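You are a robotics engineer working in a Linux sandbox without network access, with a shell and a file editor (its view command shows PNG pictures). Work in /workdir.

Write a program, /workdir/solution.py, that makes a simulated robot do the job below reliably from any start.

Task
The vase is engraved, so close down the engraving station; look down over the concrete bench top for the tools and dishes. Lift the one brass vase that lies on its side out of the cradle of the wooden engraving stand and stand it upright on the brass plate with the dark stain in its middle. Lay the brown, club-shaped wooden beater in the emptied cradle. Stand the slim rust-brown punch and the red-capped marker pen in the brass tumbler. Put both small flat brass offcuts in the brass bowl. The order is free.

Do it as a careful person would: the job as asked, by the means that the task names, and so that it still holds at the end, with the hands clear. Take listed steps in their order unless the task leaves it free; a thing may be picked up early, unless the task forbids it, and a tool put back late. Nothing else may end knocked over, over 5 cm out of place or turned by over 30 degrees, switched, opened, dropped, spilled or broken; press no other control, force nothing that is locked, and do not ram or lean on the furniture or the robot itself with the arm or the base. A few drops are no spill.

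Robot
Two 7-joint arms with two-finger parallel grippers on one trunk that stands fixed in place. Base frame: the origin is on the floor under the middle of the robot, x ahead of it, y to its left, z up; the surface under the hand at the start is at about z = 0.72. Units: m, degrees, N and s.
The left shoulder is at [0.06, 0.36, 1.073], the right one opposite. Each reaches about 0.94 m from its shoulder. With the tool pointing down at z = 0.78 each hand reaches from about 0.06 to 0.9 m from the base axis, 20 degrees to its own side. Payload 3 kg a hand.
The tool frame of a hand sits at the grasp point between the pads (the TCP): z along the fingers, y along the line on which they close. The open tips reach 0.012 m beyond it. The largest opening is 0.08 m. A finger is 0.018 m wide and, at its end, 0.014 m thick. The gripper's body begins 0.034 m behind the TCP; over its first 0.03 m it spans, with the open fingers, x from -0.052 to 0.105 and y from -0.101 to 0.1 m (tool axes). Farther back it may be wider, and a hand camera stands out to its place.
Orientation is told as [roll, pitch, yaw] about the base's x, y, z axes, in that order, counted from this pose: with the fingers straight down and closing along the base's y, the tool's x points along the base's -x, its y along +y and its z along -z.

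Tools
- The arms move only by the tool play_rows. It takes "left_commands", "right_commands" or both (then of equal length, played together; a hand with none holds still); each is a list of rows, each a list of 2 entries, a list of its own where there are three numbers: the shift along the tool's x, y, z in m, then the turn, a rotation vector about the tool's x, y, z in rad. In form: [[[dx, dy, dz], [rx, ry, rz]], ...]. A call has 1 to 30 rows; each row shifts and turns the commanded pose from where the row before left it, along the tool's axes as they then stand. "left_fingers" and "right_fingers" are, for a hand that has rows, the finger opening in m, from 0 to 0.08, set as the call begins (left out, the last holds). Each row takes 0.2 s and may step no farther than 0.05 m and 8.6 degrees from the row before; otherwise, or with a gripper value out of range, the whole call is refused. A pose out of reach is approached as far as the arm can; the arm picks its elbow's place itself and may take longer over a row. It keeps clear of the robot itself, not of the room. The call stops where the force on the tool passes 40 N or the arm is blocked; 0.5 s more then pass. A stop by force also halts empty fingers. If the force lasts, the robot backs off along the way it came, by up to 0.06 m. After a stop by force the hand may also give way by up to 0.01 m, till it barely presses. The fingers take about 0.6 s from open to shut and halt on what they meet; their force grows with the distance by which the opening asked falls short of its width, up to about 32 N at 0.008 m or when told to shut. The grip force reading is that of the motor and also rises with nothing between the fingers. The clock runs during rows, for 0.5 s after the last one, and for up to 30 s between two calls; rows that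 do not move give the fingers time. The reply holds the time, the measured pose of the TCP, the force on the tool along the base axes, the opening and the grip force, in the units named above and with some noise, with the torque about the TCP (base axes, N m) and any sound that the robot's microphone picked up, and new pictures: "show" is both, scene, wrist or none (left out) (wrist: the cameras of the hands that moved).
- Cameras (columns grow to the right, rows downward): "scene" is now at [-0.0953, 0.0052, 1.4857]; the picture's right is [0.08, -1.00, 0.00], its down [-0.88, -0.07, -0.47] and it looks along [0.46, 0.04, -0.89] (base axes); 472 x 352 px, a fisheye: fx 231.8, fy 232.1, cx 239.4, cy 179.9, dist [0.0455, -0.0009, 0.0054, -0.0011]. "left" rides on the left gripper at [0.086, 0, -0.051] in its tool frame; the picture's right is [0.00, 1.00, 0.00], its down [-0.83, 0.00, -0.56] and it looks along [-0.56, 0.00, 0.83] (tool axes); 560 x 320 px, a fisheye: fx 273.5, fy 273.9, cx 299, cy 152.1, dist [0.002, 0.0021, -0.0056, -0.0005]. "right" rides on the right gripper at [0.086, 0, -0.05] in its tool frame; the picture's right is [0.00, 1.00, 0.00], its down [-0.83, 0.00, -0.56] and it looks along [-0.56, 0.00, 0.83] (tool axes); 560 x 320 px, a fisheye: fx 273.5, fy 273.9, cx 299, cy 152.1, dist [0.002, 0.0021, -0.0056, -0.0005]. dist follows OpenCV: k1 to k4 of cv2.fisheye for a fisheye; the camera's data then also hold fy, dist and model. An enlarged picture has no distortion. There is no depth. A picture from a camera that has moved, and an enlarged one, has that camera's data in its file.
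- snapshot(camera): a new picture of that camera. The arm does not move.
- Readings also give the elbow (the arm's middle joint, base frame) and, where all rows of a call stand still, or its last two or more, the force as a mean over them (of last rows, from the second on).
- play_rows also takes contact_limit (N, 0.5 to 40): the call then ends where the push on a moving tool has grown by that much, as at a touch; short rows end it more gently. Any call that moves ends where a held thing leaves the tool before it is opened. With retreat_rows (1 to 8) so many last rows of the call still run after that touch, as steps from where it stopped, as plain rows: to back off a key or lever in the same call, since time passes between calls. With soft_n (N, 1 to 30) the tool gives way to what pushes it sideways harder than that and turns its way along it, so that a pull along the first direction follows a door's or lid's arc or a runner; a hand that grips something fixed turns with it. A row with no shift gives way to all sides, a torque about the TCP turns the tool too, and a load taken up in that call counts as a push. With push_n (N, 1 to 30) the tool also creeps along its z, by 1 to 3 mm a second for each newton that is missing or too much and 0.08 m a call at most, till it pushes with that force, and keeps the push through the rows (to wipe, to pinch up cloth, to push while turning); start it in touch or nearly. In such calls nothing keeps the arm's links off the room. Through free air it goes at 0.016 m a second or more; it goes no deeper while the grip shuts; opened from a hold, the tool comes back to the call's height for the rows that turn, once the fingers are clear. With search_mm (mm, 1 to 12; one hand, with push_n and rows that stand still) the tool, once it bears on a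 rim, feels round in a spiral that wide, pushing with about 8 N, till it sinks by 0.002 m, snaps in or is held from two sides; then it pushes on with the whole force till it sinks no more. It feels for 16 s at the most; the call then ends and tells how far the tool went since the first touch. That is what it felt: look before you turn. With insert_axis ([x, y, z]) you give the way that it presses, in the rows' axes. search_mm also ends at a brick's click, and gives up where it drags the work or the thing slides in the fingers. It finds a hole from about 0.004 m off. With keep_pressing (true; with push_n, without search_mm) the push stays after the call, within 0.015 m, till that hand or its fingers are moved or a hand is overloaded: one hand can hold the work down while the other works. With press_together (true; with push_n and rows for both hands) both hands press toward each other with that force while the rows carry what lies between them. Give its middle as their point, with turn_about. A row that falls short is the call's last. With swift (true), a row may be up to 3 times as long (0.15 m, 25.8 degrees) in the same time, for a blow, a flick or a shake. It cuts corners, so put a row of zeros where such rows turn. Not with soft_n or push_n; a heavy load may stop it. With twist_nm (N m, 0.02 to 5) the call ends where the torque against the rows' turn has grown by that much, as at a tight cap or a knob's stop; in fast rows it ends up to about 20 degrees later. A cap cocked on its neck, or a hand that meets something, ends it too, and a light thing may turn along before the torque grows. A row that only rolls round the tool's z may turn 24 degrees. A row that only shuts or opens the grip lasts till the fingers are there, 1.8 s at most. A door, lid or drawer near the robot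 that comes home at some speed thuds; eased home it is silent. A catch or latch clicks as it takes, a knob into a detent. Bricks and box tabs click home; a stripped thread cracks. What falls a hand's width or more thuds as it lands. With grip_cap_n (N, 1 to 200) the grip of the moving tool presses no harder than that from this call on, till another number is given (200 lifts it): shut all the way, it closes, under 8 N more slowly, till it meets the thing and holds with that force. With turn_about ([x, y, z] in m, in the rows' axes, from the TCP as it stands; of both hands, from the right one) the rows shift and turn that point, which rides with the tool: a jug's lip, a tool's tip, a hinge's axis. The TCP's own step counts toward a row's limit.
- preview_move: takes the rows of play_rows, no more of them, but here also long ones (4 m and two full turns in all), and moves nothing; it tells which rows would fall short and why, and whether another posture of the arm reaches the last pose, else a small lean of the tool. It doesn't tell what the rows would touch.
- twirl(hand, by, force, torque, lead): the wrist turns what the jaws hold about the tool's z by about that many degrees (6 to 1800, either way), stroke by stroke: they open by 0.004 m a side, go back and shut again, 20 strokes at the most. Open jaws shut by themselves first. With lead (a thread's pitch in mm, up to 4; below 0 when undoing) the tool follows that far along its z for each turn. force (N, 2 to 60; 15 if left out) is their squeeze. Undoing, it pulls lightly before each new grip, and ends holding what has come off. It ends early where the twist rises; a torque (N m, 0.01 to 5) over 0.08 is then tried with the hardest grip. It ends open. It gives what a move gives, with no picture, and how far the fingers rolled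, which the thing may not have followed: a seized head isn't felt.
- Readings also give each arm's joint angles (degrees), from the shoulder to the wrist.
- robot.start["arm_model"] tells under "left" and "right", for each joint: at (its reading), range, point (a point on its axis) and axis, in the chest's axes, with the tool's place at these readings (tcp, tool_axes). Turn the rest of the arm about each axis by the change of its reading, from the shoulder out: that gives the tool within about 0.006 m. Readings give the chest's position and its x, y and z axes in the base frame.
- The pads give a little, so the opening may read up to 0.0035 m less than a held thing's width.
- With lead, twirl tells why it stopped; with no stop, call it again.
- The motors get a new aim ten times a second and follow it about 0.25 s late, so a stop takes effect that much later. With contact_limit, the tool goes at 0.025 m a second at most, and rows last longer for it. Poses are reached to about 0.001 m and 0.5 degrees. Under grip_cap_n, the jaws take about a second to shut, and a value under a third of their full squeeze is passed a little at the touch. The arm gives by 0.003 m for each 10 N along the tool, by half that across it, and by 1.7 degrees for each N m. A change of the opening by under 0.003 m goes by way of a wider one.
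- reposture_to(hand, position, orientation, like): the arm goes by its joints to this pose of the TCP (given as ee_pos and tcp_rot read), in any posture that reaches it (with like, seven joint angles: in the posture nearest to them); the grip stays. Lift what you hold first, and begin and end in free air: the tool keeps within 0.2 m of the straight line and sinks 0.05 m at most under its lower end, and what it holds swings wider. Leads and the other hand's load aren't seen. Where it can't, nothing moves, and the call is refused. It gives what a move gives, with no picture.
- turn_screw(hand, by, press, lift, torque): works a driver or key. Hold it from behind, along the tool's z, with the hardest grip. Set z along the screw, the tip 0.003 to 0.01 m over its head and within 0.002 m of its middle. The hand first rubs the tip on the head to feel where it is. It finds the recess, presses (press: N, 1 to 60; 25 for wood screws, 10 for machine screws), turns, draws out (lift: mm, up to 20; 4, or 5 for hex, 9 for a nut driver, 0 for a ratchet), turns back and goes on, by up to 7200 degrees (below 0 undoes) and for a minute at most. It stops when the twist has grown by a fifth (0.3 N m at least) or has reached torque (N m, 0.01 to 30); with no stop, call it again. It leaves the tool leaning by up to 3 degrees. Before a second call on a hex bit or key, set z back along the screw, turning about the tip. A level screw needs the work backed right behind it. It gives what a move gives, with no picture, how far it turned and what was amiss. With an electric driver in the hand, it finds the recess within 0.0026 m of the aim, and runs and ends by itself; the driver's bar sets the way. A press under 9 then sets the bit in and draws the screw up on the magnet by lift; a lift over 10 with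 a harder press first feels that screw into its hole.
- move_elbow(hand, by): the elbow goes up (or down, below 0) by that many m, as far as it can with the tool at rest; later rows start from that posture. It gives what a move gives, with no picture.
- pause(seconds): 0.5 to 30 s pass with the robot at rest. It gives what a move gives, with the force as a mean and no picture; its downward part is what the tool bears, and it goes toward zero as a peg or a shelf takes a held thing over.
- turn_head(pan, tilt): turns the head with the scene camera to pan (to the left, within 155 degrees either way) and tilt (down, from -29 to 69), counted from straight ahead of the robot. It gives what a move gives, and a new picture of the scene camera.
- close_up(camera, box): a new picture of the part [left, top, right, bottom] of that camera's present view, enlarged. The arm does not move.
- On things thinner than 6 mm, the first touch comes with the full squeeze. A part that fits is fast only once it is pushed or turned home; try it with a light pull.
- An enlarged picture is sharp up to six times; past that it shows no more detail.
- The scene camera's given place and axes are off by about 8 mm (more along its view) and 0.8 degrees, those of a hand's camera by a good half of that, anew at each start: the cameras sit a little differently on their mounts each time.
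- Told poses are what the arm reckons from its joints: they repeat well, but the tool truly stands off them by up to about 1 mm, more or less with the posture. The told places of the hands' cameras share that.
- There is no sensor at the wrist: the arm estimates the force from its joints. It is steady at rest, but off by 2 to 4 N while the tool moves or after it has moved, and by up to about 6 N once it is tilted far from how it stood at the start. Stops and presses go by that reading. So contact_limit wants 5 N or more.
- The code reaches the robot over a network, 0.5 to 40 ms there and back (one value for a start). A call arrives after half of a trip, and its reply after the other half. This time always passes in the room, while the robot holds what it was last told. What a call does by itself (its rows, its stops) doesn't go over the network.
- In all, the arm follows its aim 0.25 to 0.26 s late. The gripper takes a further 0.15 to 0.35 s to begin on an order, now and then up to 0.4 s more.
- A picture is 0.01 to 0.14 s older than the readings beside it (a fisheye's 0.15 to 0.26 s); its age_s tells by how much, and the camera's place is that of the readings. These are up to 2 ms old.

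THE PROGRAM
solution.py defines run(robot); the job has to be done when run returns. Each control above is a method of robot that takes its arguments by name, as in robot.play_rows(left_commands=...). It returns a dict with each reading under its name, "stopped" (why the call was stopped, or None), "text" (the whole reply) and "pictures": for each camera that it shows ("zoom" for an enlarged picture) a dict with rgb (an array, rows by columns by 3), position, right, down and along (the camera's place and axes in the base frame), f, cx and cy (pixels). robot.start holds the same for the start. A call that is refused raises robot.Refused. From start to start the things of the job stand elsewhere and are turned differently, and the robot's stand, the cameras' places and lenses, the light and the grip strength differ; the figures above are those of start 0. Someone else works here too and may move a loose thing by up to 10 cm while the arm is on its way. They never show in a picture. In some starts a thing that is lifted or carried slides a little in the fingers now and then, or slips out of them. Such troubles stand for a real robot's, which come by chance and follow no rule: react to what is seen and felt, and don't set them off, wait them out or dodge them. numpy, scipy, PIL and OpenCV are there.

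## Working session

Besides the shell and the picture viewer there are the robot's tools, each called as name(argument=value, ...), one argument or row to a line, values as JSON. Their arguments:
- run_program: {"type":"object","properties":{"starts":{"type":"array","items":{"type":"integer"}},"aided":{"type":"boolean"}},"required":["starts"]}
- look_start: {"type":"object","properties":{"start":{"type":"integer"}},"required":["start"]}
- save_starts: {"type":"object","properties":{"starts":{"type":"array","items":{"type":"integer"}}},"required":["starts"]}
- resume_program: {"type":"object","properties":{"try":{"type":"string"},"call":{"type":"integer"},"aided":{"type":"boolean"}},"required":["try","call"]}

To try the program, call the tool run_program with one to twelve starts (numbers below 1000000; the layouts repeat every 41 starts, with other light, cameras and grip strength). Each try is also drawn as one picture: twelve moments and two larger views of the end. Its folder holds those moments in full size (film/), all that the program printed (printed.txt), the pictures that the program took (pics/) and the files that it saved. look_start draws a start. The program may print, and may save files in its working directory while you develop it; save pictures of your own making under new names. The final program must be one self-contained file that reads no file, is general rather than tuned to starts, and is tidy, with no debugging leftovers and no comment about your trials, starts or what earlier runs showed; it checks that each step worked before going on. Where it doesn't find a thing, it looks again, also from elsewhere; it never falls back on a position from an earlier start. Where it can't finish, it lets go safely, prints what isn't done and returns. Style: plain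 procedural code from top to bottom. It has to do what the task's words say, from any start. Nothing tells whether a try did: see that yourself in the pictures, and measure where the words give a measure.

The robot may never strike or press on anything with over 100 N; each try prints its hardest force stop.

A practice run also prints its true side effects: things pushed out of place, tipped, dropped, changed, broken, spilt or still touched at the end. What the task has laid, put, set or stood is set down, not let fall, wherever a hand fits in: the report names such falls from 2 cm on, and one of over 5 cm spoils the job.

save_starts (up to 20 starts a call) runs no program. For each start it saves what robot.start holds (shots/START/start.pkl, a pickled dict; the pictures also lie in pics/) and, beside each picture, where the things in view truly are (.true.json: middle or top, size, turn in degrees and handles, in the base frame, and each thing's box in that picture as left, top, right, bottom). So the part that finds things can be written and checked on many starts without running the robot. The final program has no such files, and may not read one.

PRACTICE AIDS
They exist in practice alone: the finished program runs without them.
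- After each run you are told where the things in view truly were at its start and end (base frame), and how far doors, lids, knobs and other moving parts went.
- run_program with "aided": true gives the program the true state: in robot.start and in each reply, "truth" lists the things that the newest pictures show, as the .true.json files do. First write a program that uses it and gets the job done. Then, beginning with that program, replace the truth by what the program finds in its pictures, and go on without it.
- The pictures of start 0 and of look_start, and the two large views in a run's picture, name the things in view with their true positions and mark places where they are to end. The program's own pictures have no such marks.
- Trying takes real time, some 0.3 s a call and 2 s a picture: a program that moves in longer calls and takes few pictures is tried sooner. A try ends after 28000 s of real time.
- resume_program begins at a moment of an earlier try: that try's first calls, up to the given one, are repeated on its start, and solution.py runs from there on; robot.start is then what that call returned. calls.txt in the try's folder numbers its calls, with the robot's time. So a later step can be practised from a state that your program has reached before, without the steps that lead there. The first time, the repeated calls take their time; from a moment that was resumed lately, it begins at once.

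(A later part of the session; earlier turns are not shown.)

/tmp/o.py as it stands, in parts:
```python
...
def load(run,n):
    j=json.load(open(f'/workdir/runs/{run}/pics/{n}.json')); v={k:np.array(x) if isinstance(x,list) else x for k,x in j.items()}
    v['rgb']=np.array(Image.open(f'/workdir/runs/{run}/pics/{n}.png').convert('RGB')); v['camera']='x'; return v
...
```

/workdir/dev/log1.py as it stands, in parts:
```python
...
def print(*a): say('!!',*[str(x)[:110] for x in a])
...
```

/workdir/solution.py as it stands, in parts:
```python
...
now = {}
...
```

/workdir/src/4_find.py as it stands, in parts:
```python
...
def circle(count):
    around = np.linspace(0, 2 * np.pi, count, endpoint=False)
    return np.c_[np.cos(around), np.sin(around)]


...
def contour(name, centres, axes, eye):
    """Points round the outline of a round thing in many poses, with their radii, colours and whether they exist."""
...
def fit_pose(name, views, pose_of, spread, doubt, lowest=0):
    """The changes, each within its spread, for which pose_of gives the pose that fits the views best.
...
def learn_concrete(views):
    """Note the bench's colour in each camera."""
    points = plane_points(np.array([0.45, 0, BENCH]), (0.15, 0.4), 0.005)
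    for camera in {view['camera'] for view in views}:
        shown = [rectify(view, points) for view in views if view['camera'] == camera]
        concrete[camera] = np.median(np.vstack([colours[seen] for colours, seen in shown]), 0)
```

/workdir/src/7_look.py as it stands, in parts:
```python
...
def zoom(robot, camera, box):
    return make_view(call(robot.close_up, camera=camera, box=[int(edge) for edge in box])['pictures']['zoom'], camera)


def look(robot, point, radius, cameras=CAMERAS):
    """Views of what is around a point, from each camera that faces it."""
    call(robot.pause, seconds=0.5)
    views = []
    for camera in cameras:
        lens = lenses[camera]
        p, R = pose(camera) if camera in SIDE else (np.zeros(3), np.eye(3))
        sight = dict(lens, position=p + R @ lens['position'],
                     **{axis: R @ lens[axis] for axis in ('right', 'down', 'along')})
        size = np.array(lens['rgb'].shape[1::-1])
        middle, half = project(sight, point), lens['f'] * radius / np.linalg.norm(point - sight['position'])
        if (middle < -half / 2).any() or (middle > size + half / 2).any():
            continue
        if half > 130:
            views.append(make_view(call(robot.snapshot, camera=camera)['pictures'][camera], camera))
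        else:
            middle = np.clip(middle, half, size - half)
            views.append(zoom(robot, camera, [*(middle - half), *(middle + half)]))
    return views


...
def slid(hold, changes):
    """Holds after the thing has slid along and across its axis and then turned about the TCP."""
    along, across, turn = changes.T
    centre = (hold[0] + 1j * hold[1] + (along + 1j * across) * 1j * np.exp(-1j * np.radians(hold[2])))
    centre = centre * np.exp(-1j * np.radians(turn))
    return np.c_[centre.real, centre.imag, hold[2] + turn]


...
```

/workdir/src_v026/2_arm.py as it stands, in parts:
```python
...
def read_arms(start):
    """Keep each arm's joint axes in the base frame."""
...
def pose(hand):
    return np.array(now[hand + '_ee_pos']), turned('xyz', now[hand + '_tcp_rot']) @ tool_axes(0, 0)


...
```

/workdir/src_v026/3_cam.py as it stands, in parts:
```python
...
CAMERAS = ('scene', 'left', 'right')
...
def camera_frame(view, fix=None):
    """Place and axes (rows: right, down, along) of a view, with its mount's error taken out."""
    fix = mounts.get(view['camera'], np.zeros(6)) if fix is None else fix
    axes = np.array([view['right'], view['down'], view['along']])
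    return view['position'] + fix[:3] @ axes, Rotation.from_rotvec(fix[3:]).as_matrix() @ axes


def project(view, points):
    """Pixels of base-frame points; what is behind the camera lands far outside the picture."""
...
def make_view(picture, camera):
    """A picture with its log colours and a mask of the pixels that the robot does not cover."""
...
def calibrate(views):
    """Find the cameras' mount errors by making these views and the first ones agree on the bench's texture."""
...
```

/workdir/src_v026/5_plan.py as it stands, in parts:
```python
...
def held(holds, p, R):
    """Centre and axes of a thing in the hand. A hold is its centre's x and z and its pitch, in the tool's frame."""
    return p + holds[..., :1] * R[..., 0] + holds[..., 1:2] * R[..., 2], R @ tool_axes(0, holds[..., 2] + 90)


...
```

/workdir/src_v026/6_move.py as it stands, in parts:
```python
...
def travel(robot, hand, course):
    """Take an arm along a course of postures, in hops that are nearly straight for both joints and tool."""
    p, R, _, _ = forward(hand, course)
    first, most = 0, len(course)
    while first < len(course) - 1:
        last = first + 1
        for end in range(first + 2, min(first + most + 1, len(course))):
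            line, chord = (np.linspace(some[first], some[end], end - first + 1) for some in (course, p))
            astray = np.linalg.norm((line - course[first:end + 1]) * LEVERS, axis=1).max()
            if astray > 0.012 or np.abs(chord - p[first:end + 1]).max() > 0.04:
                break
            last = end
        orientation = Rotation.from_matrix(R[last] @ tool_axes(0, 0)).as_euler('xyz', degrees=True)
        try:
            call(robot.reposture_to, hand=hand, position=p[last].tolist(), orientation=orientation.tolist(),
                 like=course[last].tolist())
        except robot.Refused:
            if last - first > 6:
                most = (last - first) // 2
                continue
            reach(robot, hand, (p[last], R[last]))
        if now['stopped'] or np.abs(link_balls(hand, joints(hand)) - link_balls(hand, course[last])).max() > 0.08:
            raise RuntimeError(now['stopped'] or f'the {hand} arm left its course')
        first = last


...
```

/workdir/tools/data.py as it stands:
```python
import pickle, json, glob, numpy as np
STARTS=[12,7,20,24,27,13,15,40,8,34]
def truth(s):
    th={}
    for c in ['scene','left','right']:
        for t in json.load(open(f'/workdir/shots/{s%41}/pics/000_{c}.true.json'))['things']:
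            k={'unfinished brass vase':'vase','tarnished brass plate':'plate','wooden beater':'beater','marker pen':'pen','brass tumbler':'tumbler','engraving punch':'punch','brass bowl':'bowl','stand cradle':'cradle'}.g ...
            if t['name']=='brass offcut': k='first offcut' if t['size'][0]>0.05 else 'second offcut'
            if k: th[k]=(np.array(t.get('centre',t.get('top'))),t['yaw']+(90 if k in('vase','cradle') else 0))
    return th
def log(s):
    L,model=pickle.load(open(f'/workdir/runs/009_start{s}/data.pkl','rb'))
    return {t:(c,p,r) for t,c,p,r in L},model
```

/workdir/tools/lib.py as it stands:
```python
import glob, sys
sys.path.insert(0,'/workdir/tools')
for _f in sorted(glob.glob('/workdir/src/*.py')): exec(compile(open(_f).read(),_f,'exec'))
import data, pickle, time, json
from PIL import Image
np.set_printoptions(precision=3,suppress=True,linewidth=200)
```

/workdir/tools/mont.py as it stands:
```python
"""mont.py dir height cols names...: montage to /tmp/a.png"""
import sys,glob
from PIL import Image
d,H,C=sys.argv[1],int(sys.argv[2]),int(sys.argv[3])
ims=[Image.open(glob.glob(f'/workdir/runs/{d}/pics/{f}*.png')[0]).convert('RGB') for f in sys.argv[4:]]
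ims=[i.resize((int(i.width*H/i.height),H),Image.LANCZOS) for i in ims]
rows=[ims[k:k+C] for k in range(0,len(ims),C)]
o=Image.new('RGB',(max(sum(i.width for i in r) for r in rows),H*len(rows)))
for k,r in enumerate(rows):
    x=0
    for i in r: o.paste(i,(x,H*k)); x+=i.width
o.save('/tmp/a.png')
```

run_program(
  starts=[253,254,255,256,257,258,259,260,261,286],
)

```text
start 253: the program ran to its end; ended at 463 s after 236 calls; force stops 0; side effects: none; picture: runs/027_start253/film.png
truly, at the start (base frame, m): unfinished brass vase middle [0.777, 0.111, 1.067], turned -77.0 degrees; tarnished brass plate middle [0.47, -0.12, 0.73], turned -90.0 degrees; wooden beater middle [0.452, 0.318, 0.736], turned -170.0 degrees; stand cradle top [0.777, 0.11, 1.03], turned -77.0 degrees; marker pen middle [0.259, 0.194, 0.729], turned 49.0 degrees; brass tumbler middle [0.367, 0.05, 0.768], turned -18.0 degrees; engraving stand middle [0.782, 0.107, 0.889], turned -90.0 degrees; engraving punch middle [0.291, 0.058, 0.724], turned -91.0 degrees; brass offcut middle [0.453, -0.275, 0.724], turned -43.0 degrees; brass bowl middle [0.35, -0.483, 0.745], turned -58.0 degrees; brass offcut middle [0.432, -0.349, 0.724], turned 103.0 degrees; rail nut middle [0.734, 0.03, 1.019], turned to 0.0 degrees (shut 0.0, open 1440.0)
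truly, at the end (base frame, m): unfinished brass vase middle [0.468, -0.116, 0.875], turned -108.0 degrees; tarnished brass plate middle [0.47, -0.12, 0.73], turned -90.0 degrees; wooden beater middle [0.756, 0.105, 1.065], turned -167.0 degrees; stand cradle top [0.777, 0.11, 1.03], turned -77.0 degrees; marker pen middle [0.377, 0.031, 0.792], turned 119.0 degrees; brass tumbler middle [0.367, 0.05, 0.768], turned -18.0 degrees; engraving stand middle [0.782, 0.107, 0.889], turned -90.0 degrees; engraving punch middle [0.357, 0.065, 0.779], turned -63.0 degrees; brass offcut middle [0.35, -0.483, 0.74], turned -8.0 degrees; brass bowl middle [0.35, -0.483, 0.745], turned -58.0 degrees; brass offcut middle [0.349, -0.481, 0.733], turned 120.0 degrees; finished brass vase middle [0.437, 0.631, 0.878], turned -65.0 degrees
truly, parts that move: rail nut turns from 0 (shut) to 1440 (open) degrees: 0 at the start, 0 to 0 on the way, 0 at the end; washer slides from 0 (shut) to 6 (open) mm: -0 at the start, -0 to -0 on the way, -0 at the end; rail nut turns from 0 (shut) to 1440 (open) degrees: 0 at the start, 0 to 0 on the way, 0 at the end; rail nut turns from 0 (shut) to 1440 (open) degrees: 0 at the start, 0 to 0 on the way, 0 at the end

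start 254: the program ran to its end; ended at 592 s after 273 calls; force stops 0; side effects: none; picture: runs/027_start254/film.png
truly, at the start (base frame, m): unfinished brass vase middle [0.877, 0.21, 1.067], turned -77.0 degrees; tarnished brass plate middle [0.61, -0.168, 0.73], turned 3.0 degrees; wooden beater middle [0.53, 0.39, 0.736], turned 0.0 degrees; stand cradle top [0.877, 0.21, 1.03], turned -77.0 degrees; marker pen middle [0.487, 0.185, 0.729], turned 175.0 degrees; brass tumbler middle [0.492, 0.282, 0.768], turned 119.0 degrees; engraving stand middle [0.882, 0.207, 0.889], turned -90.0 degrees; engraving punch middle [0.391, 0.157, 0.724], turned -91.0 degrees; brass offcut middle [0.563, 0.11, 0.724], turned 34.0 degrees; brass bowl middle [0.384, -0.24, 0.745], turned -47.0 degrees; brass offcut middle [0.525, -0.362, 0.724], turned -145.0 degrees; rail nut middle [0.834, 0.13, 1.019], turned to 0.0 degrees (shut 0.0, open 1440.0)
truly, at the end (base frame, m): unfinished brass vase middle [0.607, -0.167, 0.875], turned 29.0 degrees; tarnished brass plate middle [0.61, -0.168, 0.73], turned 3.0 degrees; wooden beater middle [0.874, 0.206, 1.06], turned 15.0 degrees; stand cradle top [0.877, 0.209, 1.03], turned -77.0 degrees; marker pen middle [0.491, 0.261, 0.792], turned -101.0 degrees; brass tumbler middle [0.492, 0.282, 0.768], turned 119.0 degrees; engraving stand middle [0.882, 0.207, 0.889], turned -90.0 degrees; brass offcut middle [0.385, -0.238, 0.739], turned 13.0 degrees; brass bowl middle [0.384, -0.24, 0.745], turned -47.0 degrees; brass offcut middle [0.382, -0.242, 0.731], turned -146.0 degrees
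truly, parts that move: rail nut turns from 0 (shut) to 1440 (open) degrees: 0 at the start, 0 to 0 on the way, 0 at the end; washer slides from 0 (shut) to 6 (open) mm: -0 at the start, -0 to -0 on the way, 0 at the end; rail nut turns from 0 (shut) to 1440 (open) degrees: 0 at the start, 0 to 0 on the way, 0 at the end; rail nut turns from 0 (shut) to 1440 (open) degrees: 0 at the start, 0 to 0 on the way, 0 at the end

start 255: the program ran to its end; ended at 593 s after 276 calls; force stops 0; side effects: none; picture: runs/027_start255/film.png
truly, at the start (base frame, m): unfinished brass vase middle [0.777, 0.311, 1.067], turned -77.0 degrees; tarnished brass plate middle [0.47, 0.08, 0.73], turned -90.0 degrees; wooden beater middle [0.43, 0.49, 0.736], turned 0.0 degrees; stand cradle top [0.777, 0.31, 1.03], turned -77.0 degrees; marker pen middle [0.325, 0.221, 0.729], turned -86.0 degrees; brass tumbler middle [0.318, 0.375, 0.768], turned 82.0 degrees; engraving stand middle [0.782, 0.307, 0.889], turned -90.0 degrees; engraving punch middle [0.291, 0.258, 0.724], turned -91.0 degrees; brass offcut middle [0.226, -0.032, 0.724], turned 6.0 degrees; brass bowl middle [0.366, -0.116, 0.745], turned -11.0 degrees; brass offcut middle [0.273, -0.236, 0.724], turned -178.0 degrees; rail nut middle [0.734, 0.23, 1.019], turned to 0.0 degrees (shut 0.0, open 1440.0)
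truly, at the end (base frame, m): unfinished brass vase middle [0.471, 0.08, 0.875], turned -155.0 degrees; tarnished brass plate middle [0.47, 0.08, 0.73], turned -90.0 degrees; wooden beater middle [0.78, 0.311, 1.06], turned -167.0 degrees; marker pen middle [0.324, 0.369, 0.791], turned -136.0 degrees; brass tumbler middle [0.318, 0.375, 0.768], turned 82.0 degrees; engraving stand middle [0.782, 0.307, 0.889], turned -90.0 degrees; engraving punch middle [0.31, 0.394, 0.78], turned -51.0 degrees; brass offcut middle [0.368, -0.114, 0.74], turned 32.0 degrees; brass bowl middle [0.366, -0.116, 0.745], turned -11.0 degrees
truly, parts that move: rail nut turns from 0 (shut) to 1440 (open) degrees: 0 at the start, 0 to 0 on the way, 0 at the end; washer slides from 0 (shut) to 6 (open) mm: -0 at the start, -0 to -0 on the way, 0 at the end; rail nut turns from 0 (shut) to 1440 (open) degrees: 0 at the start, 0 to 0 on the way, 0 at the end; rail nut turns from 0 (shut) to 1440 (open) degrees: 0 at the start, 0 to 0 on the way, 0 at the end

start 256: the program ran to its end; ended at 770 s after 349 calls; force stops 0; side effects: none; picture: runs/027_start256/film.png
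truly, at the start (base frame, m): unfinished brass vase middle [0.777, 0.21, 1.067], turned -77.0 degrees; tarnished brass plate middle [0.47, -0.02, 0.73], turned -90.0 degrees; wooden beater middle [0.485, 0.417, 0.736], turned -14.0 degrees; stand cradle top [0.777, 0.21, 1.03], turned -77.0 degrees; marker pen middle [0.376, 0.16, 0.729], turned 145.0 degrees; brass tumbler middle [0.412, 0.28, 0.768], turned -153.0 degrees; engraving stand middle [0.782, 0.207, 0.889], turned -90.0 degrees; engraving punch middle [0.291, 0.157, 0.724], turned -91.0 degrees; brass offcut middle [0.274, -0.111, 0.724], turned 2.0 degrees; brass bowl middle [0.37, -0.336, 0.745], turned -5.0 degrees; brass offcut middle [0.443, -0.161, 0.724], turned -45.0 degrees; rail nut middle [0.734, 0.13, 1.019], turned to 0.0 degrees (shut 0.0, open 1440.0)
truly, at the end (base frame, m): unfinished brass vase middle [0.467, -0.024, 0.875], turned 48.0 degrees; tarnished brass plate middle [0.47, -0.02, 0.73], turned -90.0 degrees; wooden beater middle [0.777, 0.209, 1.06], turned 13.0 degrees; marker pen middle [0.41, 0.258, 0.792], turned 87.0 degrees; brass tumbler middle [0.412, 0.28, 0.768], turned -153.0 degrees; engraving stand middle [0.782, 0.207, 0.889], turned -90.0 degrees; brass offcut middle [0.368, -0.334, 0.739], turned 131.0 degrees; brass bowl middle [0.37, -0.336, 0.745], turned -5.0 degrees; brass offcut middle [0.372, -0.337, 0.731], turned -43.0 degrees; finished brass vase middle [0.437, 0.731, 0.878], turned -65.0 degrees
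truly, parts that move: rail nut turns from 0 (shut) to 1440 (open) degrees: 0 at the start, 0 to 0 on the way, 0 at the end; washer slides from 0 (shut) to 6 (open) mm: -0 at the start, -0 to -0 on the way, -0 at the end; rail nut turns from 0 (shut) to 1440 (open) degrees: 0 at the start, 0 to 0 on the way, 0 at the end; rail nut turns from 0 (shut) to 1440 (open) degrees: 0 at the start, 0 to 0 on the way, 0 at the end
the hand did not get to the punch
the punch was lowered where the hand stood
the left arm left its course

start 257: the program ran to its end; ended at 507 s after 244 calls; force stops 0; side effects: none; picture: runs/027_start257/film.png
truly, at the start (base frame, m): unfinished brass vase middle [0.827, 0.261, 1.067], turned -77.0 degrees; tarnished brass plate middle [0.486, -0.045, 0.73], turned -173.0 degrees; wooden beater middle [0.48, 0.44, 0.736], turned 0.0 degrees; stand cradle top [0.827, 0.26, 1.03], turned -77.0 degrees; marker pen middle [0.347, 0.35, 0.729], turned 140.0 degrees; brass tumbler middle [0.451, 0.2, 0.768], turned -170.0 degrees; engraving stand middle [0.832, 0.257, 0.889], turned -90.0 degrees; engraving punch middle [0.341, 0.208, 0.724], turned -91.0 degrees; brass offcut middle [0.294, 0.142, 0.724], turned 19.0 degrees; brass bowl middle [0.31, -0.261, 0.745], turned 83.0 degrees; brass offcut middle [0.428, -0.259, 0.724], turned -12.0 degrees; rail nut middle [0.784, 0.18, 1.019], turned to 0.0 degrees (shut 0.0, open 1440.0)
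truly, at the end (base frame, m): unfinished brass vase middle [0.482, -0.046, 0.875], turned 31.0 degrees; tarnished brass plate middle [0.486, -0.045, 0.73], turned -173.0 degrees; wooden beater middle [0.809, 0.255, 1.065], turned -167.0 degrees; stand cradle top [0.827, 0.26, 1.03], turned -77.0 degrees; marker pen middle [0.454, 0.178, 0.792], turned 94.0 degrees; brass tumbler middle [0.451, 0.2, 0.768], turned -170.0 degrees; engraving stand middle [0.832, 0.257, 0.889], turned -90.0 degrees; brass offcut middle [0.31, -0.266, 0.74], turned 23.0 degrees; brass bowl middle [0.31, -0.261, 0.745], turned 83.0 degrees
truly, parts that move: rail nut turns from 0 (shut) to 1440 (open) degrees: 0 at the start, 0 to 0 on the way, 0 at the end; washer slides from 0 (shut) to 6 (open) mm: -0 at the start, -0 to -0 on the way, 0 at the end; rail nut turns from 0 (shut) to 1440 (open) degrees: 0 at the start, 0 to 0 on the way, 0 at the end; rail nut turns from 0 (shut) to 1440 (open) degrees: 0 at the start, 0 to 0 on the way, 0 at the end

start 258: the program ran to its end; ended at 480 s after 242 calls; force stops 0; side effects: none; picture: runs/027_start258/film.png
truly, at the start (base frame, m): unfinished brass vase middle [0.827, 0.16, 1.067], turned -77.0 degrees; tarnished brass plate middle [0.52, -0.07, 0.73], turned -90.0 degrees; wooden beater middle [0.574, 0.389, 0.736], turned 177.0 degrees; stand cradle top [0.827, 0.16, 1.03], turned -77.0 degrees; marker pen middle [0.455, 0.275, 0.729], turned 162.0 degrees; brass tumbler middle [0.279, 0.107, 0.768], turned -83.0 degrees; engraving stand middle [0.832, 0.157, 0.889], turned -90.0 degrees; engraving punch middle [0.341, 0.107, 0.724], turned -91.0 degrees; brass offcut middle [0.294, -0.127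, 0.724], turned 122.0 degrees; brass bowl middle [0.329, -0.279, 0.745], turned 100.0 degrees; brass offcut middle [0.471, -0.322, 0.724], turned 17.0 degrees; rail nut middle [0.784, 0.08, 1.019], turned to 0.0 degrees (shut 0.0, open 1440.0)
truly, at the end (base frame, m): unfinished brass vase middle [0.518, -0.073, 0.875], turned 47.0 degrees; tarnished brass plate middle [0.52, -0.07, 0.73], turned -90.0 degrees; wooden beater middle [0.809, 0.154, 1.065], turned -167.0 degrees; marker pen middle [0.29, 0.111, 0.791], turned 140.0 degrees; brass tumbler middle [0.279, 0.107, 0.768], turned -83.0 degrees; engraving stand middle [0.832, 0.157, 0.889], turned -90.0 degrees; brass offcut middle [0.332, -0.278, 0.738], turned 29.0 degrees; brass bowl middle [0.329, -0.279, 0.745], turned 100.0 degrees; brass offcut middle [0.326, -0.28, 0.731], turned 21.0 degrees; finished brass vase middle [0.487, 0.681, 0.878], turned -65.0 degrees
truly, parts that move: rail nut turns from 0 (shut) to 1440 (open) degrees: 0 at the start, 0 to 0 on the way, 0 at the end; washer slides from 0 (shut) to 6 (open) mm: -0 at the start, -0 to -0 on the way, -0 at the end; rail nut turns from 0 (shut) to 1440 (open) degrees: 0 at the start, 0 to 0 on the way, 0 at the end; rail nut turns from 0 (shut) to 1440 (open) degrees: 0 at the start, 0 to 0 on the way, 0 at the end

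start 259: the program ran to its end; ended at 475 s after 242 calls; force stops 0; side effects: none; picture: runs/027_start259/film.png
truly, at the start (base frame, m): unfinished brass vase middle [0.827, -0.04, 1.067], turned -77.0 degrees; tarnished brass plate middle [0.52, -0.27, 0.73], turned -90.0 degrees; wooden beater middle [0.36, 0.138, 0.736], turned 0.0 degrees; stand cradle top [0.827, -0.04, 1.03], turned -77.0 degrees; marker pen middle [0.29, -0.003, 0.729], turned 83.0 degrees; brass tumbler middle [0.479, -0.086, 0.768], turned -107.0 degrees; engraving stand middle [0.832, -0.043, 0.889], turned -90.0 degrees; engraving punch middle [0.341, -0.093, 0.724], turned -91.0 degrees; brass offcut middle [0.349, -0.261, 0.724], turned -167.0 degrees; brass bowl middle [0.349, -0.631, 0.745], turned 40.0 degrees; brass offcut middle [0.406, -0.506, 0.724], turned 38.0 degrees
truly, at the end (base frame, m): unfinished brass vase middle [0.521, -0.268, 0.875], turned -124.0 degrees; tarnished brass plate middle [0.52, -0.27, 0.73], turned -90.0 degrees; wooden beater middle [0.82, -0.043, 1.062], turned 13.0 degrees; stand cradle top [0.827, -0.04, 1.03], turned -77.0 degrees; marker pen middle [0.477, -0.099, 0.791], turned -86.0 degrees; brass tumbler middle [0.479, -0.086, 0.768], turned -107.0 degrees; engraving stand middle [0.832, -0.043, 0.889], turned -90.0 degrees; engraving punch middle [0.486, -0.068, 0.78], turned -124.0 degrees; brass offcut middle [0.352, -0.629, 0.74], turned -163.0 degrees; brass bowl middle [0.349, -0.631, 0.745], turned 40.0 degrees; brass offcut middle [0.349, -0.632, 0.733], turned -19.0 degrees; big brass vase middle [0.447, 0.676, 0.917], turned -75.0 degrees
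truly, parts that move: rail nut turns from 0 (shut) to 1440 (open) degrees: 0 at the start, 0 to 0 on the way, 0 at the end; rail nut turns from 0 (shut) to 1440 (open) degrees: 0 at the start, 0 to 0 on the way, 0 at the end; rail nut turns from 0 (shut) to 1440 (open) degrees: 0 at the start, 0 to 0 on the way, 0 at the end; washer slides from 0 (shut) to 6 (open) mm: -0 at the start, -0 to -0 on the way, -0 at the end

start 260: the program ran to its end; ended at 594 s after 279 calls; force stops 0; side effects: none; picture: runs/027_start260/film.png
truly, at the start (base frame, m): unfinished brass vase middle [0.777, 0.21, 1.067], turned -77.0 degrees; tarnished brass plate middle [0.47, -0.02, 0.73], turned -90.0 degrees; wooden beater middle [0.43, 0.39, 0.736], turned 0.0 degrees; stand cradle top [0.777, 0.21, 1.03], turned -77.0 degrees; marker pen middle [0.21, 0.211, 0.729], turned 98.0 degrees; brass tumbler middle [0.41, 0.302, 0.768], turned 148.0 degrees; engraving stand middle [0.782, 0.207, 0.889], turned -90.0 degrees; engraving punch middle [0.291, 0.157, 0.724], turned -91.0 degrees; brass offcut middle [0.317, -0.068, 0.724], turned -111.0 degrees; brass bowl middle [0.376, -0.23, 0.745], turned 106.0 degrees; brass offcut middle [0.331, -0.337, 0.724], turned 7.0 degrees; rail nut middle [0.734, 0.13, 1.019], turned to 0.0 degrees (shut 0.0, open 1440.0)
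truly, at the end (base frame, m): unfinished brass vase middle [0.467, -0.024, 0.875], turned 50.0 degrees; tarnished brass plate middle [0.47, -0.02, 0.73], turned -90.0 degrees; wooden beater middle [0.781, 0.21, 1.06], turned -167.0 degrees; stand cradle top [0.777, 0.21, 1.03], turned -77.0 degrees; marker pen middle [0.41, 0.281, 0.792], turned 91.0 degrees; brass tumbler middle [0.41, 0.302, 0.768], turned 148.0 degrees; engraving stand middle [0.782, 0.207, 0.889], turned -90.0 degrees; brass offcut middle [0.377, -0.23, 0.74], turned -138.0 degrees; brass bowl middle [0.376, -0.23, 0.745], turned 106.0 degrees; finished brass vase middle [0.437, 0.731, 0.878], turned -65.0 degrees
truly, parts that move: rail nut turns from 0 (shut) to 1440 (open) degrees: 0 at the start, 0 to 0 on the way, 0 at the end; washer slides from 0 (shut) to 6 (open) mm: -0 at the start, -0 to -0 on the way, -0 at the end; rail nut turns from 0 (shut) to 1440 (open) degrees: 0 at the start, 0 to 0 on the way, 0 at the end; rail nut turns from 0 (shut) to 1440 (open) degrees: 0 at the start, 0 to 0 on the way, 0 at the end

start 261: the program ran to its end; ended at 591 s after 293 calls; force stops 0; side effects: none; picture: runs/027_start261/film.png
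truly, at the start (base frame, m): unfinished brass vase middle [0.777, 0.41, 1.067], turned -77.0 degrees; tarnished brass plate middle [0.47, 0.18, 0.73], turned -90.0 degrees; wooden beater middle [0.525, 0.581, 0.736], turned 4.0 degrees; stand cradle top [0.777, 0.41, 1.03], turned -77.0 degrees; marker pen middle [0.321, 0.513, 0.729], turned 27.0 degrees; brass tumbler middle [0.408, 0.402, 0.768], turned -129.0 degrees; engraving stand middle [0.782, 0.407, 0.889], turned -90.0 degrees; engraving punch middle [0.291, 0.357, 0.724], turned -91.0 degrees; brass offcut middle [0.227, -0.02, 0.724], turned -124.0 degrees; brass bowl middle [0.351, -0.19, 0.745], turned -129.0 degrees; brass offcut middle [0.435, 0.035, 0.724], turned -40.0 degrees; rail nut middle [0.734, 0.33, 1.019], turned to 0.0 degrees (shut 0.0, open 1440.0)
truly, at the end (base frame, m): unfinished brass vase middle [0.467, 0.178, 0.875], turned -134.0 degrees; tarnished brass plate middle [0.47, 0.18, 0.73], turned -90.0 degrees; wooden beater middle [0.773, 0.408, 1.061], turned 13.0 degrees; stand cradle top [0.777, 0.41, 1.03], turned -77.0 degrees; marker pen middle [0.402, 0.39, 0.791], turned -88.0 degrees; brass tumbler middle [0.408, 0.402, 0.768], turned -129.0 degrees; engraving stand middle [0.782, 0.407, 0.889], turned -90.0 degrees; engraving punch middle [0.412, 0.421, 0.78], turned -119.0 degrees; brass offcut middle [0.353, -0.189, 0.74], turned -86.0 degrees; brass bowl middle [0.351, -0.19, 0.745], turned -129.0 degrees
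truly, parts that move: rail nut turns from 0 (shut) to 1440 (open) degrees: 0 at the start, 0 to 0 on the way, 0 at the end; washer slides from 0 (shut) to 6 (open) mm: -0 at the start, -0 to -0 on the way, -0 at the end; rail nut turns from 0 (shut) to 1440 (open) degrees: 0 at the start, 0 to 0 on the way, 0 at the end; rail nut turns from 0 (shut) to 1440 (open) degrees: 0 at the start, 0 to 0 on the way, 0 at the end

start 286: the program ran to its end; ended at 687 s after 307 calls; force stops 0; side effects: none; picture: runs/027_start286/film.png
truly, at the start (base frame, m): unfinished brass vase middle [0.777, 0.41, 1.067], turned -77.0 degrees; tarnished brass plate middle [0.474, 0.099, 0.73], turned 9.0 degrees; wooden beater middle [0.352, 0.551, 0.736], turned 175.0 degrees; stand cradle top [0.777, 0.41, 1.03], turned -77.0 degrees; marker pen middle [0.395, 0.32, 0.729], turned 156.0 degrees; brass tumbler middle [0.422, 0.443, 0.768], turned -43.0 degrees; engraving stand middle [0.782, 0.407, 0.889], turned -90.0 degrees; engraving punch middle [0.291, 0.357, 0.724], turned -91.0 degrees; brass offcut middle [0.221, 0.136, 0.724], turned -161.0 degrees; brass bowl middle [0.243, -0.114, 0.745], turned -169.0 degrees; brass offcut middle [0.345, -0.131, 0.724], turned 86.0 degrees; rail nut middle [0.734, 0.33, 1.019], turned to 0.0 degrees (shut 0.0, open 1440.0)
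truly, at the end (base frame, m): unfinished brass vase middle [0.474, 0.097, 0.875], turned -65.0 degrees; tarnished brass plate middle [0.474, 0.099, 0.73], turned 9.0 degrees; wooden beater middle [0.778, 0.408, 1.06], turned -167.0 degrees; stand cradle top [0.777, 0.41, 1.03], turned -77.0 degrees; marker pen middle [0.413, 0.463, 0.792], turned -55.0 degrees; brass tumbler middle [0.422, 0.443, 0.768], turned -43.0 degrees; engraving stand middle [0.782, 0.407, 0.889], turned -90.0 degrees; brass offcut middle [0.242, -0.111, 0.74], turned -115.0 degrees; brass bowl middle [0.243, -0.113, 0.745], turned -169.0 degrees
truly, parts that move: rail nut turns from 0 (shut) to 1440 (open) degrees: 0 at the start, 0 to 0 on the way, -0 at the end; rail nut turns from 0 (shut) to 1440 (open) degrees: 0 at the start, 0 to 0 on the way, -0 at the end; washer slides from 0 (shut) to 6 (open) mm: -0 at the start, -0 to -0 on the way, 0 at the end; rail nut turns from 0 (shut) to 1440 (open) degrees: 0 at the start, 0 to 0 on the way, 0 at the end
the punch was lowered where the hand stood
```

```bash
cd /workdir; for s in 256 286; do awk '$1>74 && $1<185 {printf "%s:%d%s ", $1,$2,$4}' runs/027_start$s/calls.txt | sed 's/play_rows/R/g; s/reposture_to/T/g; s/close_up/z/g; s/snapshot/s/g; s/pause/P/g'; echo; python - <<EOF
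import glob,json
for f in sorted(glob.glob('/workdir/runs/027_start$s/pics/*t.json'))[9:24]:
    j=json.load(open(f)); print(f.split('/')[-1][:5],[round(x,2) for x in j['position']],end='; ')
print()
EOF
done
```

```text
75:133z 76:133s 77:133z 78:135R 79:137R 80:138P 81:138z 82:138s 83:138z 84:148T 85:151T 86:153T 87:155R 88:157T 89:159T 90:161T 91:162T 92:164T 93:165P 94:165z 95:165z 96:165s 97:173R 98:178R 99:179R 100:183R 101:186T 102:187T 103:189T 104:190T 105:191P 106:191z 107:191z 108:196R 109:196z 110:196z 111:200R 112:200z 113:200z 114:201R 115:202turn_head 116:202z 117:203P 118:203z 119:234R 120:236T 121:237T 122:239T 123:240T 124:241P 125:241z 126:241z 127:242s 128:251R 129:255R 130:257R 131:259R 132:260R 133:262R 134:278T 135:279P 136:279z 137:279z 138:279s 139:304T 140:306T 141:307T 142:308P 143:308z 144:308z 145:308s 146:326R 147:327R 148:330R 149:332T 150:335T 151:337T 152:338P 153:338z 154:338z 155:342R 156:342z 157:342z 158:345R 159:345z 160:345z 161:347R 162:348turn_head 163:348z 164:349P 165:349z 166:380R 167:383T 168:385T 169:386T 170:388T 171:389P 172:389z 173:389z 174:389s 175:396R 176:400R 177:402R 178:404R 179:405R 180:407R 181:426T 182:428T 183:430T 184:431P 
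083_l [0.3, -0.27, 0.86]; 091_l [0.3, -0.27, 0.79]; 098_l [0.3, -0.26, 0.86]; 114_r [0.29, 0.13, 0.9]; 149_r [0.29, 0.07, 0.89]; 162_r [0.26, 0.06, 0.91]; 170_r [0.26, 0.05, 0.85]; 202_r [0.26, 0.14, 0.91]; 217_r [0.42, 0.21, 0.9]; 225_r [0.42, 0.21, 0.78]; 232_r [0.43, 0.15, 0.82]; 248_l [0.49, 0.07, 0.88]; 263_l [0.41, 0.19, 1.07]; 270_l [0.41, 0.19, 0.93]; 277_l [0.41, 0.12, 0.93]; 
75:137R 76:140R 77:141P 78:141z 79:141z 80:141s 81:143R 82:145R 83:146P 84:146z 85:146z 86:146s 87:164R 88:169T 89:170P 90:170z 91:170z 92:170s 93:180R 94:184R 95:186R 96:188R 97:189R 98:191R 99:207T 100:208T 101:209T 102:210P 103:210z 104:210z 105:210s 106:220R 107:225R 108:227R 109:229R 110:231R 111:255R 112:256T 113:257P 114:257z 115:257z 116:257s 117:268R 118:272R 119:274R 120:276R 121:277R 122:279R 123:285T 124:287T 125:288T 126:289T 127:290P 128:290z 129:290z 130:290s 131:311R 132:313R 133:315R 134:318T 135:320T 136:322T 137:323P 138:323z 139:323z 140:328R 141:328z 142:328z 143:331R 144:331z 145:331z 146:333R 147:334turn_head 148:334z 149:335P 150:335z 151:367R 152:369T 153:371T 154:372T 155:373P 156:373z 157:373s 158:374z 159:381R 160:385R 161:387R 162:389R 163:390R 164:392R 165:409T 166:411T 167:412T 168:414T 169:415P 170:415z 171:415s 172:415z 173:424R 174:429R 175:433R 176:434P 177:434z 178:434s 179:434z 180:435R 181:437R 182:439R 183:440P 184:440z 
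087_r [0.28, -0.02, 0.84]; 095_r [0.28, -0.02, 0.77]; 102_r [0.29, 0.0, 0.83]; 109_r [0.28, 0.24, 0.86]; 125_r [0.27, 0.21, 0.87]; 138_r [0.28, 0.21, 0.86]; 154_r [0.28, 0.26, 0.88]; 184_l [0.26, 0.16, 0.92]; 200_l [0.4, 0.52, 0.91]; 208_l [0.41, 0.52, 0.8]; 215_l [0.39, 0.57, 0.84]; 224_l [0.52, 0.26, 0.88]; 240_l [0.38, 0.51, 1.07]; 247_l [0.38, 0.51, 0.93]; 254_l [0.34, 0.57, 0.92]; 
```

```bash
cd /workdir && python tools/mont.py 027_start286 230 5 136 137 138 153 154 && cp /tmp/a.png /tmp/b.png && python tools/mont.py 027_start256 230 3 112 113 114 147 148 149 160 161 162 168 169 170 && python -c "
from PIL import Image
a=Image.open('/tmp/b.png'); b=Image.open('/tmp/a.png'); o=Image.new('RGB',(max(a.width,b.width),a.height+b.height)); o.paste(a,(0,0)); o.paste(b,(0,a.height)); o.save('/tmp/a.png')"
```

```text
(no output)
```

View /tmp/a.png

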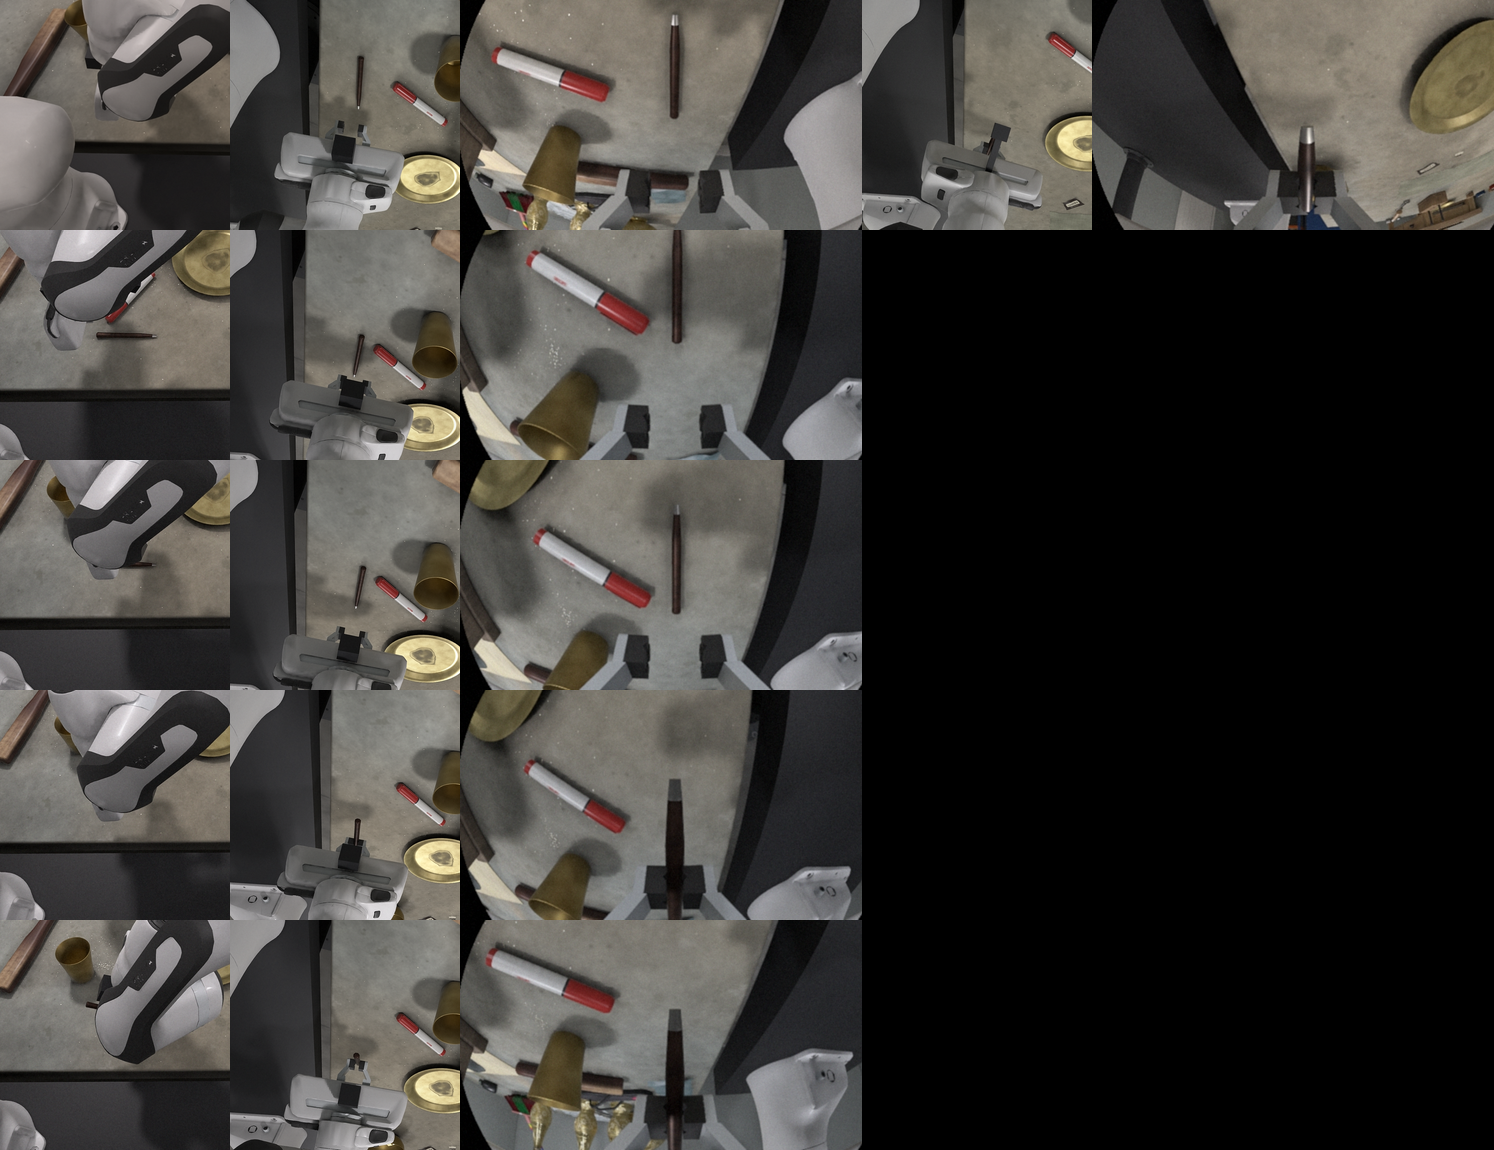

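```bash
cd /workdir && cp solution.py dev/final_027.py && cp -r src src_v027 && cat > dev/e7.py <<'EOF'

import pickle
def run(robot):
    now.update(robot.start); out=[]
    for k in range(1):
        out.append(robot.pause(seconds=0.5))
    pickle.dump((robot.start,out),open('state.pkl','wb'))
    print({k:robot.start.get(k) for k in('right_ee_pos','right_tcp_rot','right_width')},'arm_model' in robot.start)
    r=robot.snapshot(camera='right'); print([t for t in r['truth'] if 'punch' in t['name']])
    pickle.dump((robot.start,out,r),open('state.pkl','wb'))
EOF
cat src/*.py dev/e7.py > solution.py
```

```text
(no output)
```

resume_program(
  try="027_start286",
  call=127,
  aided=true,
)

```text
start 286: the program ran to its end; ended at 292 s after 2 calls; force stops 0; side effects: punch is still touched; picture: runs/028_start286/film.png
truly, at the start (base frame, m): unfinished brass vase middle [0.777, 0.41, 1.067], turned -77.0 degrees; tarnished brass plate middle [0.474, 0.099, 0.73], turned 9.0 degrees; wooden beater middle [0.352, 0.551, 0.736], turned 175.0 degrees; stand cradle top [0.777, 0.41, 1.03], turned -77.0 degrees; marker pen middle [0.395, 0.32, 0.729], turned 156.0 degrees; brass tumbler middle [0.422, 0.443, 0.768], turned -43.0 degrees; engraving stand middle [0.782, 0.407, 0.889], turned -90.0 degrees; engraving punch middle [0.291, 0.357, 0.724], turned -91.0 degrees; brass offcut middle [0.221, 0.136, 0.724], turned -161.0 degrees; brass bowl middle [0.243, -0.114, 0.745], turned -169.0 degrees; brass offcut middle [0.345, -0.131, 0.724], turned 86.0 degrees; rail nut middle [0.734, 0.33, 1.019], turned to 0.0 degrees (shut 0.0, open 1440.0)
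truly, at the end (base frame, m): unfinished brass vase middle [0.777, 0.41, 1.067], turned -77.0 degrees; tarnished brass plate middle [0.474, 0.099, 0.73], turned 9.0 degrees; wooden beater middle [0.352, 0.551, 0.736], turned 175.0 degrees; stand cradle top [0.777, 0.41, 1.03], turned -77.0 degrees; marker pen middle [0.395, 0.32, 0.729], turned 156.0 degrees; brass tumbler middle [0.422, 0.443, 0.768], turned -43.0 degrees; engraving stand middle [0.782, 0.407, 0.889], turned -90.0 degrees; engraving punch middle [0.262, 0.147, 0.839], turned 31.0 degrees; brass offcut middle [0.242, -0.111, 0.74], turned -115.0 degrees; brass bowl middle [0.243, -0.113, 0.745], turned -169.0 degrees; brass offcut middle [0.243, -0.114, 0.732], turned 85.0 degrees
truly, parts that move: rail nut turns from 0 (shut) to 1440 (open) degrees: 0 at the start, 0 to 0 on the way, 0 at the end
{'right_ee_pos': [0.2647, 0.162, 0.8512], 'right_tcp_rot': [0.1, -14.9, -99.6], 'right_width': 0.0076} True
[{'name': 'engraving punch', 'centre': [0.262, 0.147, 0.839], 'size': [0.01, 0.01, 0.115], 'yaw': 31.0, 'tilt': 89, 'foot_top_z': [0.834, 0.845]}]
```

resume_program(
  try="027_start256",
  call=135,
  aided=true,
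)

```text
start 256: the program ran to its end; ended at 281 s after 2 calls; force stops 0; side effects: punch is still touched; picture: runs/029_start256/film.png
truly, at the start (base frame, m): unfinished brass vase middle [0.777, 0.21, 1.067], turned -77.0 degrees; tarnished brass plate middle [0.47, -0.02, 0.73], turned -90.0 degrees; wooden beater middle [0.485, 0.417, 0.736], turned -14.0 degrees; stand cradle top [0.777, 0.21, 1.03], turned -77.0 degrees; marker pen middle [0.376, 0.16, 0.729], turned 145.0 degrees; brass tumbler middle [0.412, 0.28, 0.768], turned -153.0 degrees; engraving stand middle [0.782, 0.207, 0.889], turned -90.0 degrees; engraving punch middle [0.291, 0.157, 0.724], turned -91.0 degrees; brass offcut middle [0.274, -0.111, 0.724], turned 2.0 degrees; brass bowl middle [0.37, -0.336, 0.745], turned -5.0 degrees; brass offcut middle [0.443, -0.161, 0.724], turned -45.0 degrees; rail nut middle [0.734, 0.13, 1.019], turned to 0.0 degrees (shut 0.0, open 1440.0)
truly, at the end (base frame, m): unfinished brass vase middle [0.777, 0.21, 1.067], turned -77.0 degrees; tarnished brass plate middle [0.47, -0.02, 0.73], turned -90.0 degrees; wooden beater middle [0.485, 0.417, 0.736], turned -14.0 degrees; stand cradle top [0.777, 0.21, 1.03], turned -77.0 degrees; marker pen middle [0.377, 0.158, 0.729], turned 144.0 degrees; brass tumbler middle [0.412, 0.28, 0.768], turned -153.0 degrees; engraving stand middle [0.782, 0.207, 0.889], turned -90.0 degrees; engraving punch middle [0.262, 0.148, 0.84], turned -34.0 degrees; brass offcut middle [0.368, -0.334, 0.739], turned 131.0 degrees; brass bowl middle [0.37, -0.336, 0.745], turned -5.0 degrees; brass offcut middle [0.372, -0.337, 0.731], turned -43.0 degrees; crumpled grey film middle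 [0.259, 0.498, 0.726], its own corners [[0.216, 0.576, 0.72], [0.221, 0.417, 0.724], [0.312, 0.444, 0.722], [0.291, 0.56, 0.731]], 100% lying open; finished brass vase middle [0.437, 0.731, 0.878], turned -65.0 degrees
truly, parts that move: rail nut turns from 0 (shut) to 1440 (open) degrees: 0 at the start, 0 to 0 on the way, 0 at the end
{'right_ee_pos': [0.2622, 0.1422, 0.8501], 'right_tcp_rot': [-0.2, 5.5, 90.9], 'right_width': 0.0078} True
[{'name': 'engraving punch', 'centre': [0.262, 0.148, 0.84], 'size': [0.01, 0.01, 0.115], 'yaw': -34.0, 'tilt': 89, 'foot_top_z': [0.834, 0.846]}]
```

```bash
cd /workdir && cat > /tmp/h.py <<'EOF'
exec(open('/workdir/tools/lib.py').read())
def pic(run,n):
    j=json.load(open(f'/workdir/runs/{run}/pics/{n}.json')); v={k:np.array(x) if isinstance(x,list) else x for k,x in j.items()}
    v['rgb']=np.array(Image.open(f'/workdir/runs/{run}/pics/{n}.png').convert('RGB')); return v
st,L=pickle.load(open('/workdir/runs/025_start236/log.pkl','rb'))
R=[]; acc=dict(st)
for e in L[:20]:
    if e[0]=='call':
        acc.update(e[2])
        if e[1].get('box') in ([149,2,449,302],[189,22,409,242],[139,70,339,270]): R.append((e[1]['camera'],{k:v for k,v in acc.items() if k!='pictures'}))
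del L
def setup(run,res,ns):
    for c in (mounts,textures,ties,concrete,things): c.clear()
    read_arms(st); V=[]
    for (cam,r),n in zip(R,('005','006','009','010','013')):
        now.update(r); V.append(make_view(pic(run,n+'_zoom'),cam))
    V=[V[i] for i in (0,1,4,2,3)]; calibrate(V); learn_concrete(V)
    s,out,r=pickle.load(open(f'/workdir/runs/{res}/state.pkl','rb')); read_arms(s); now.update(s)
    views=[make_view(pic(run,n),c) for n,c in zip(ns,CAMERAS)]
    t=[t for t in r['truth'] if 'punch' in t['name']][0]; p,Rr=pose('right')
    off=(t['centre']-p)@Rr; pitch=now['right_tcp_rot']
    ax=Rr[:,0]*[1,1,0]; ax/=np.linalg.norm(ax); d=ax@Rr
    return views,np.array([off[0],off[2],np.degrees(np.arctan2(d[0],d[2]))])
if __name__=='__main__':
  ims=[]
  for a in (('027_start286','028_start286',('152_zoom','153_zoom','154_right')),('027_start256','029_start256',('160_zoom','161_zoom','162_right'))):
    views,hold=setup(*a); print(a[0],'true hold',hold, held(hold,*pose('right'))[1][:,0])
    for k in range(3):
        ch,sc=fit_pose('punch',views,lambda c:held(slid(hold,c),*pose('right')),(0.04,0.016,40),0.25); print('  ',ch,'%.2f'%sc,slid(hold,ch[None])[0])
    print('   at truth',fit_pose('punch',views,lambda c:held(slid(hold,c),*pose('right')),(0.002,0.002,2),0))
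    row=[]
    for v in views:
        im=v['rgb'].copy(); im[v['free']==0]=im[v['free']==0]//2+np.array([0,0,90],np.uint8)
        for h,col in ((hold,(0,255,0)),(slid(hold,ch[None])[0],(255,0,0))):
            c,A=held(h[None],*pose('right')); pts=contour('punch',c,A,camera_frame(v)[0])[0][0]
            for u in project(v,pts): cv2.circle(im,tuple(int(x) for x in u),1,col,-1)
        row.append(cv2.resize(im,None,fx=320/im.shape[0],fy=320/im.shape[0]))
    ims.append(np.hstack(row))
  w=min(i.shape[1] for i in ims); Image.fromarray(np.vstack([i[:,:w] for i in ims])).save('/tmp/a.png')
EOF
python /tmp/h.py
```

```text
027_start286 true hold [ -0.012   0.016 104.9  ] [ 0.166  0.986 -0.   ]
   [ 0.012  0.006 34.551] 0.55 [  0.012   0.014 139.451]
   [ 0.012  0.006 34.374] 0.55 [  0.012   0.014 139.274]
   [ 0.012  0.006 34.578] 0.55 [  0.012   0.014 139.478]
   at truth (array([0.   , 0.002, 0.098]), np.float64(0.07693343543137952))
027_start256 true hold [-0.007  0.009 84.5  ] [ 0.016 -1.     0.   ]
   [ 0.022  0.009 14.411] 0.59 [ 0.019  0.017 98.911]
   [ 0.022  0.01  14.198] 0.59 [ 0.019  0.017 98.698]
   [ 0.022  0.01  14.395] 0.59 [ 0.019  0.017 98.895]
   at truth (array([ 0.002, -0.002, -1.032]), np.float64(0.3158642447093657))
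```

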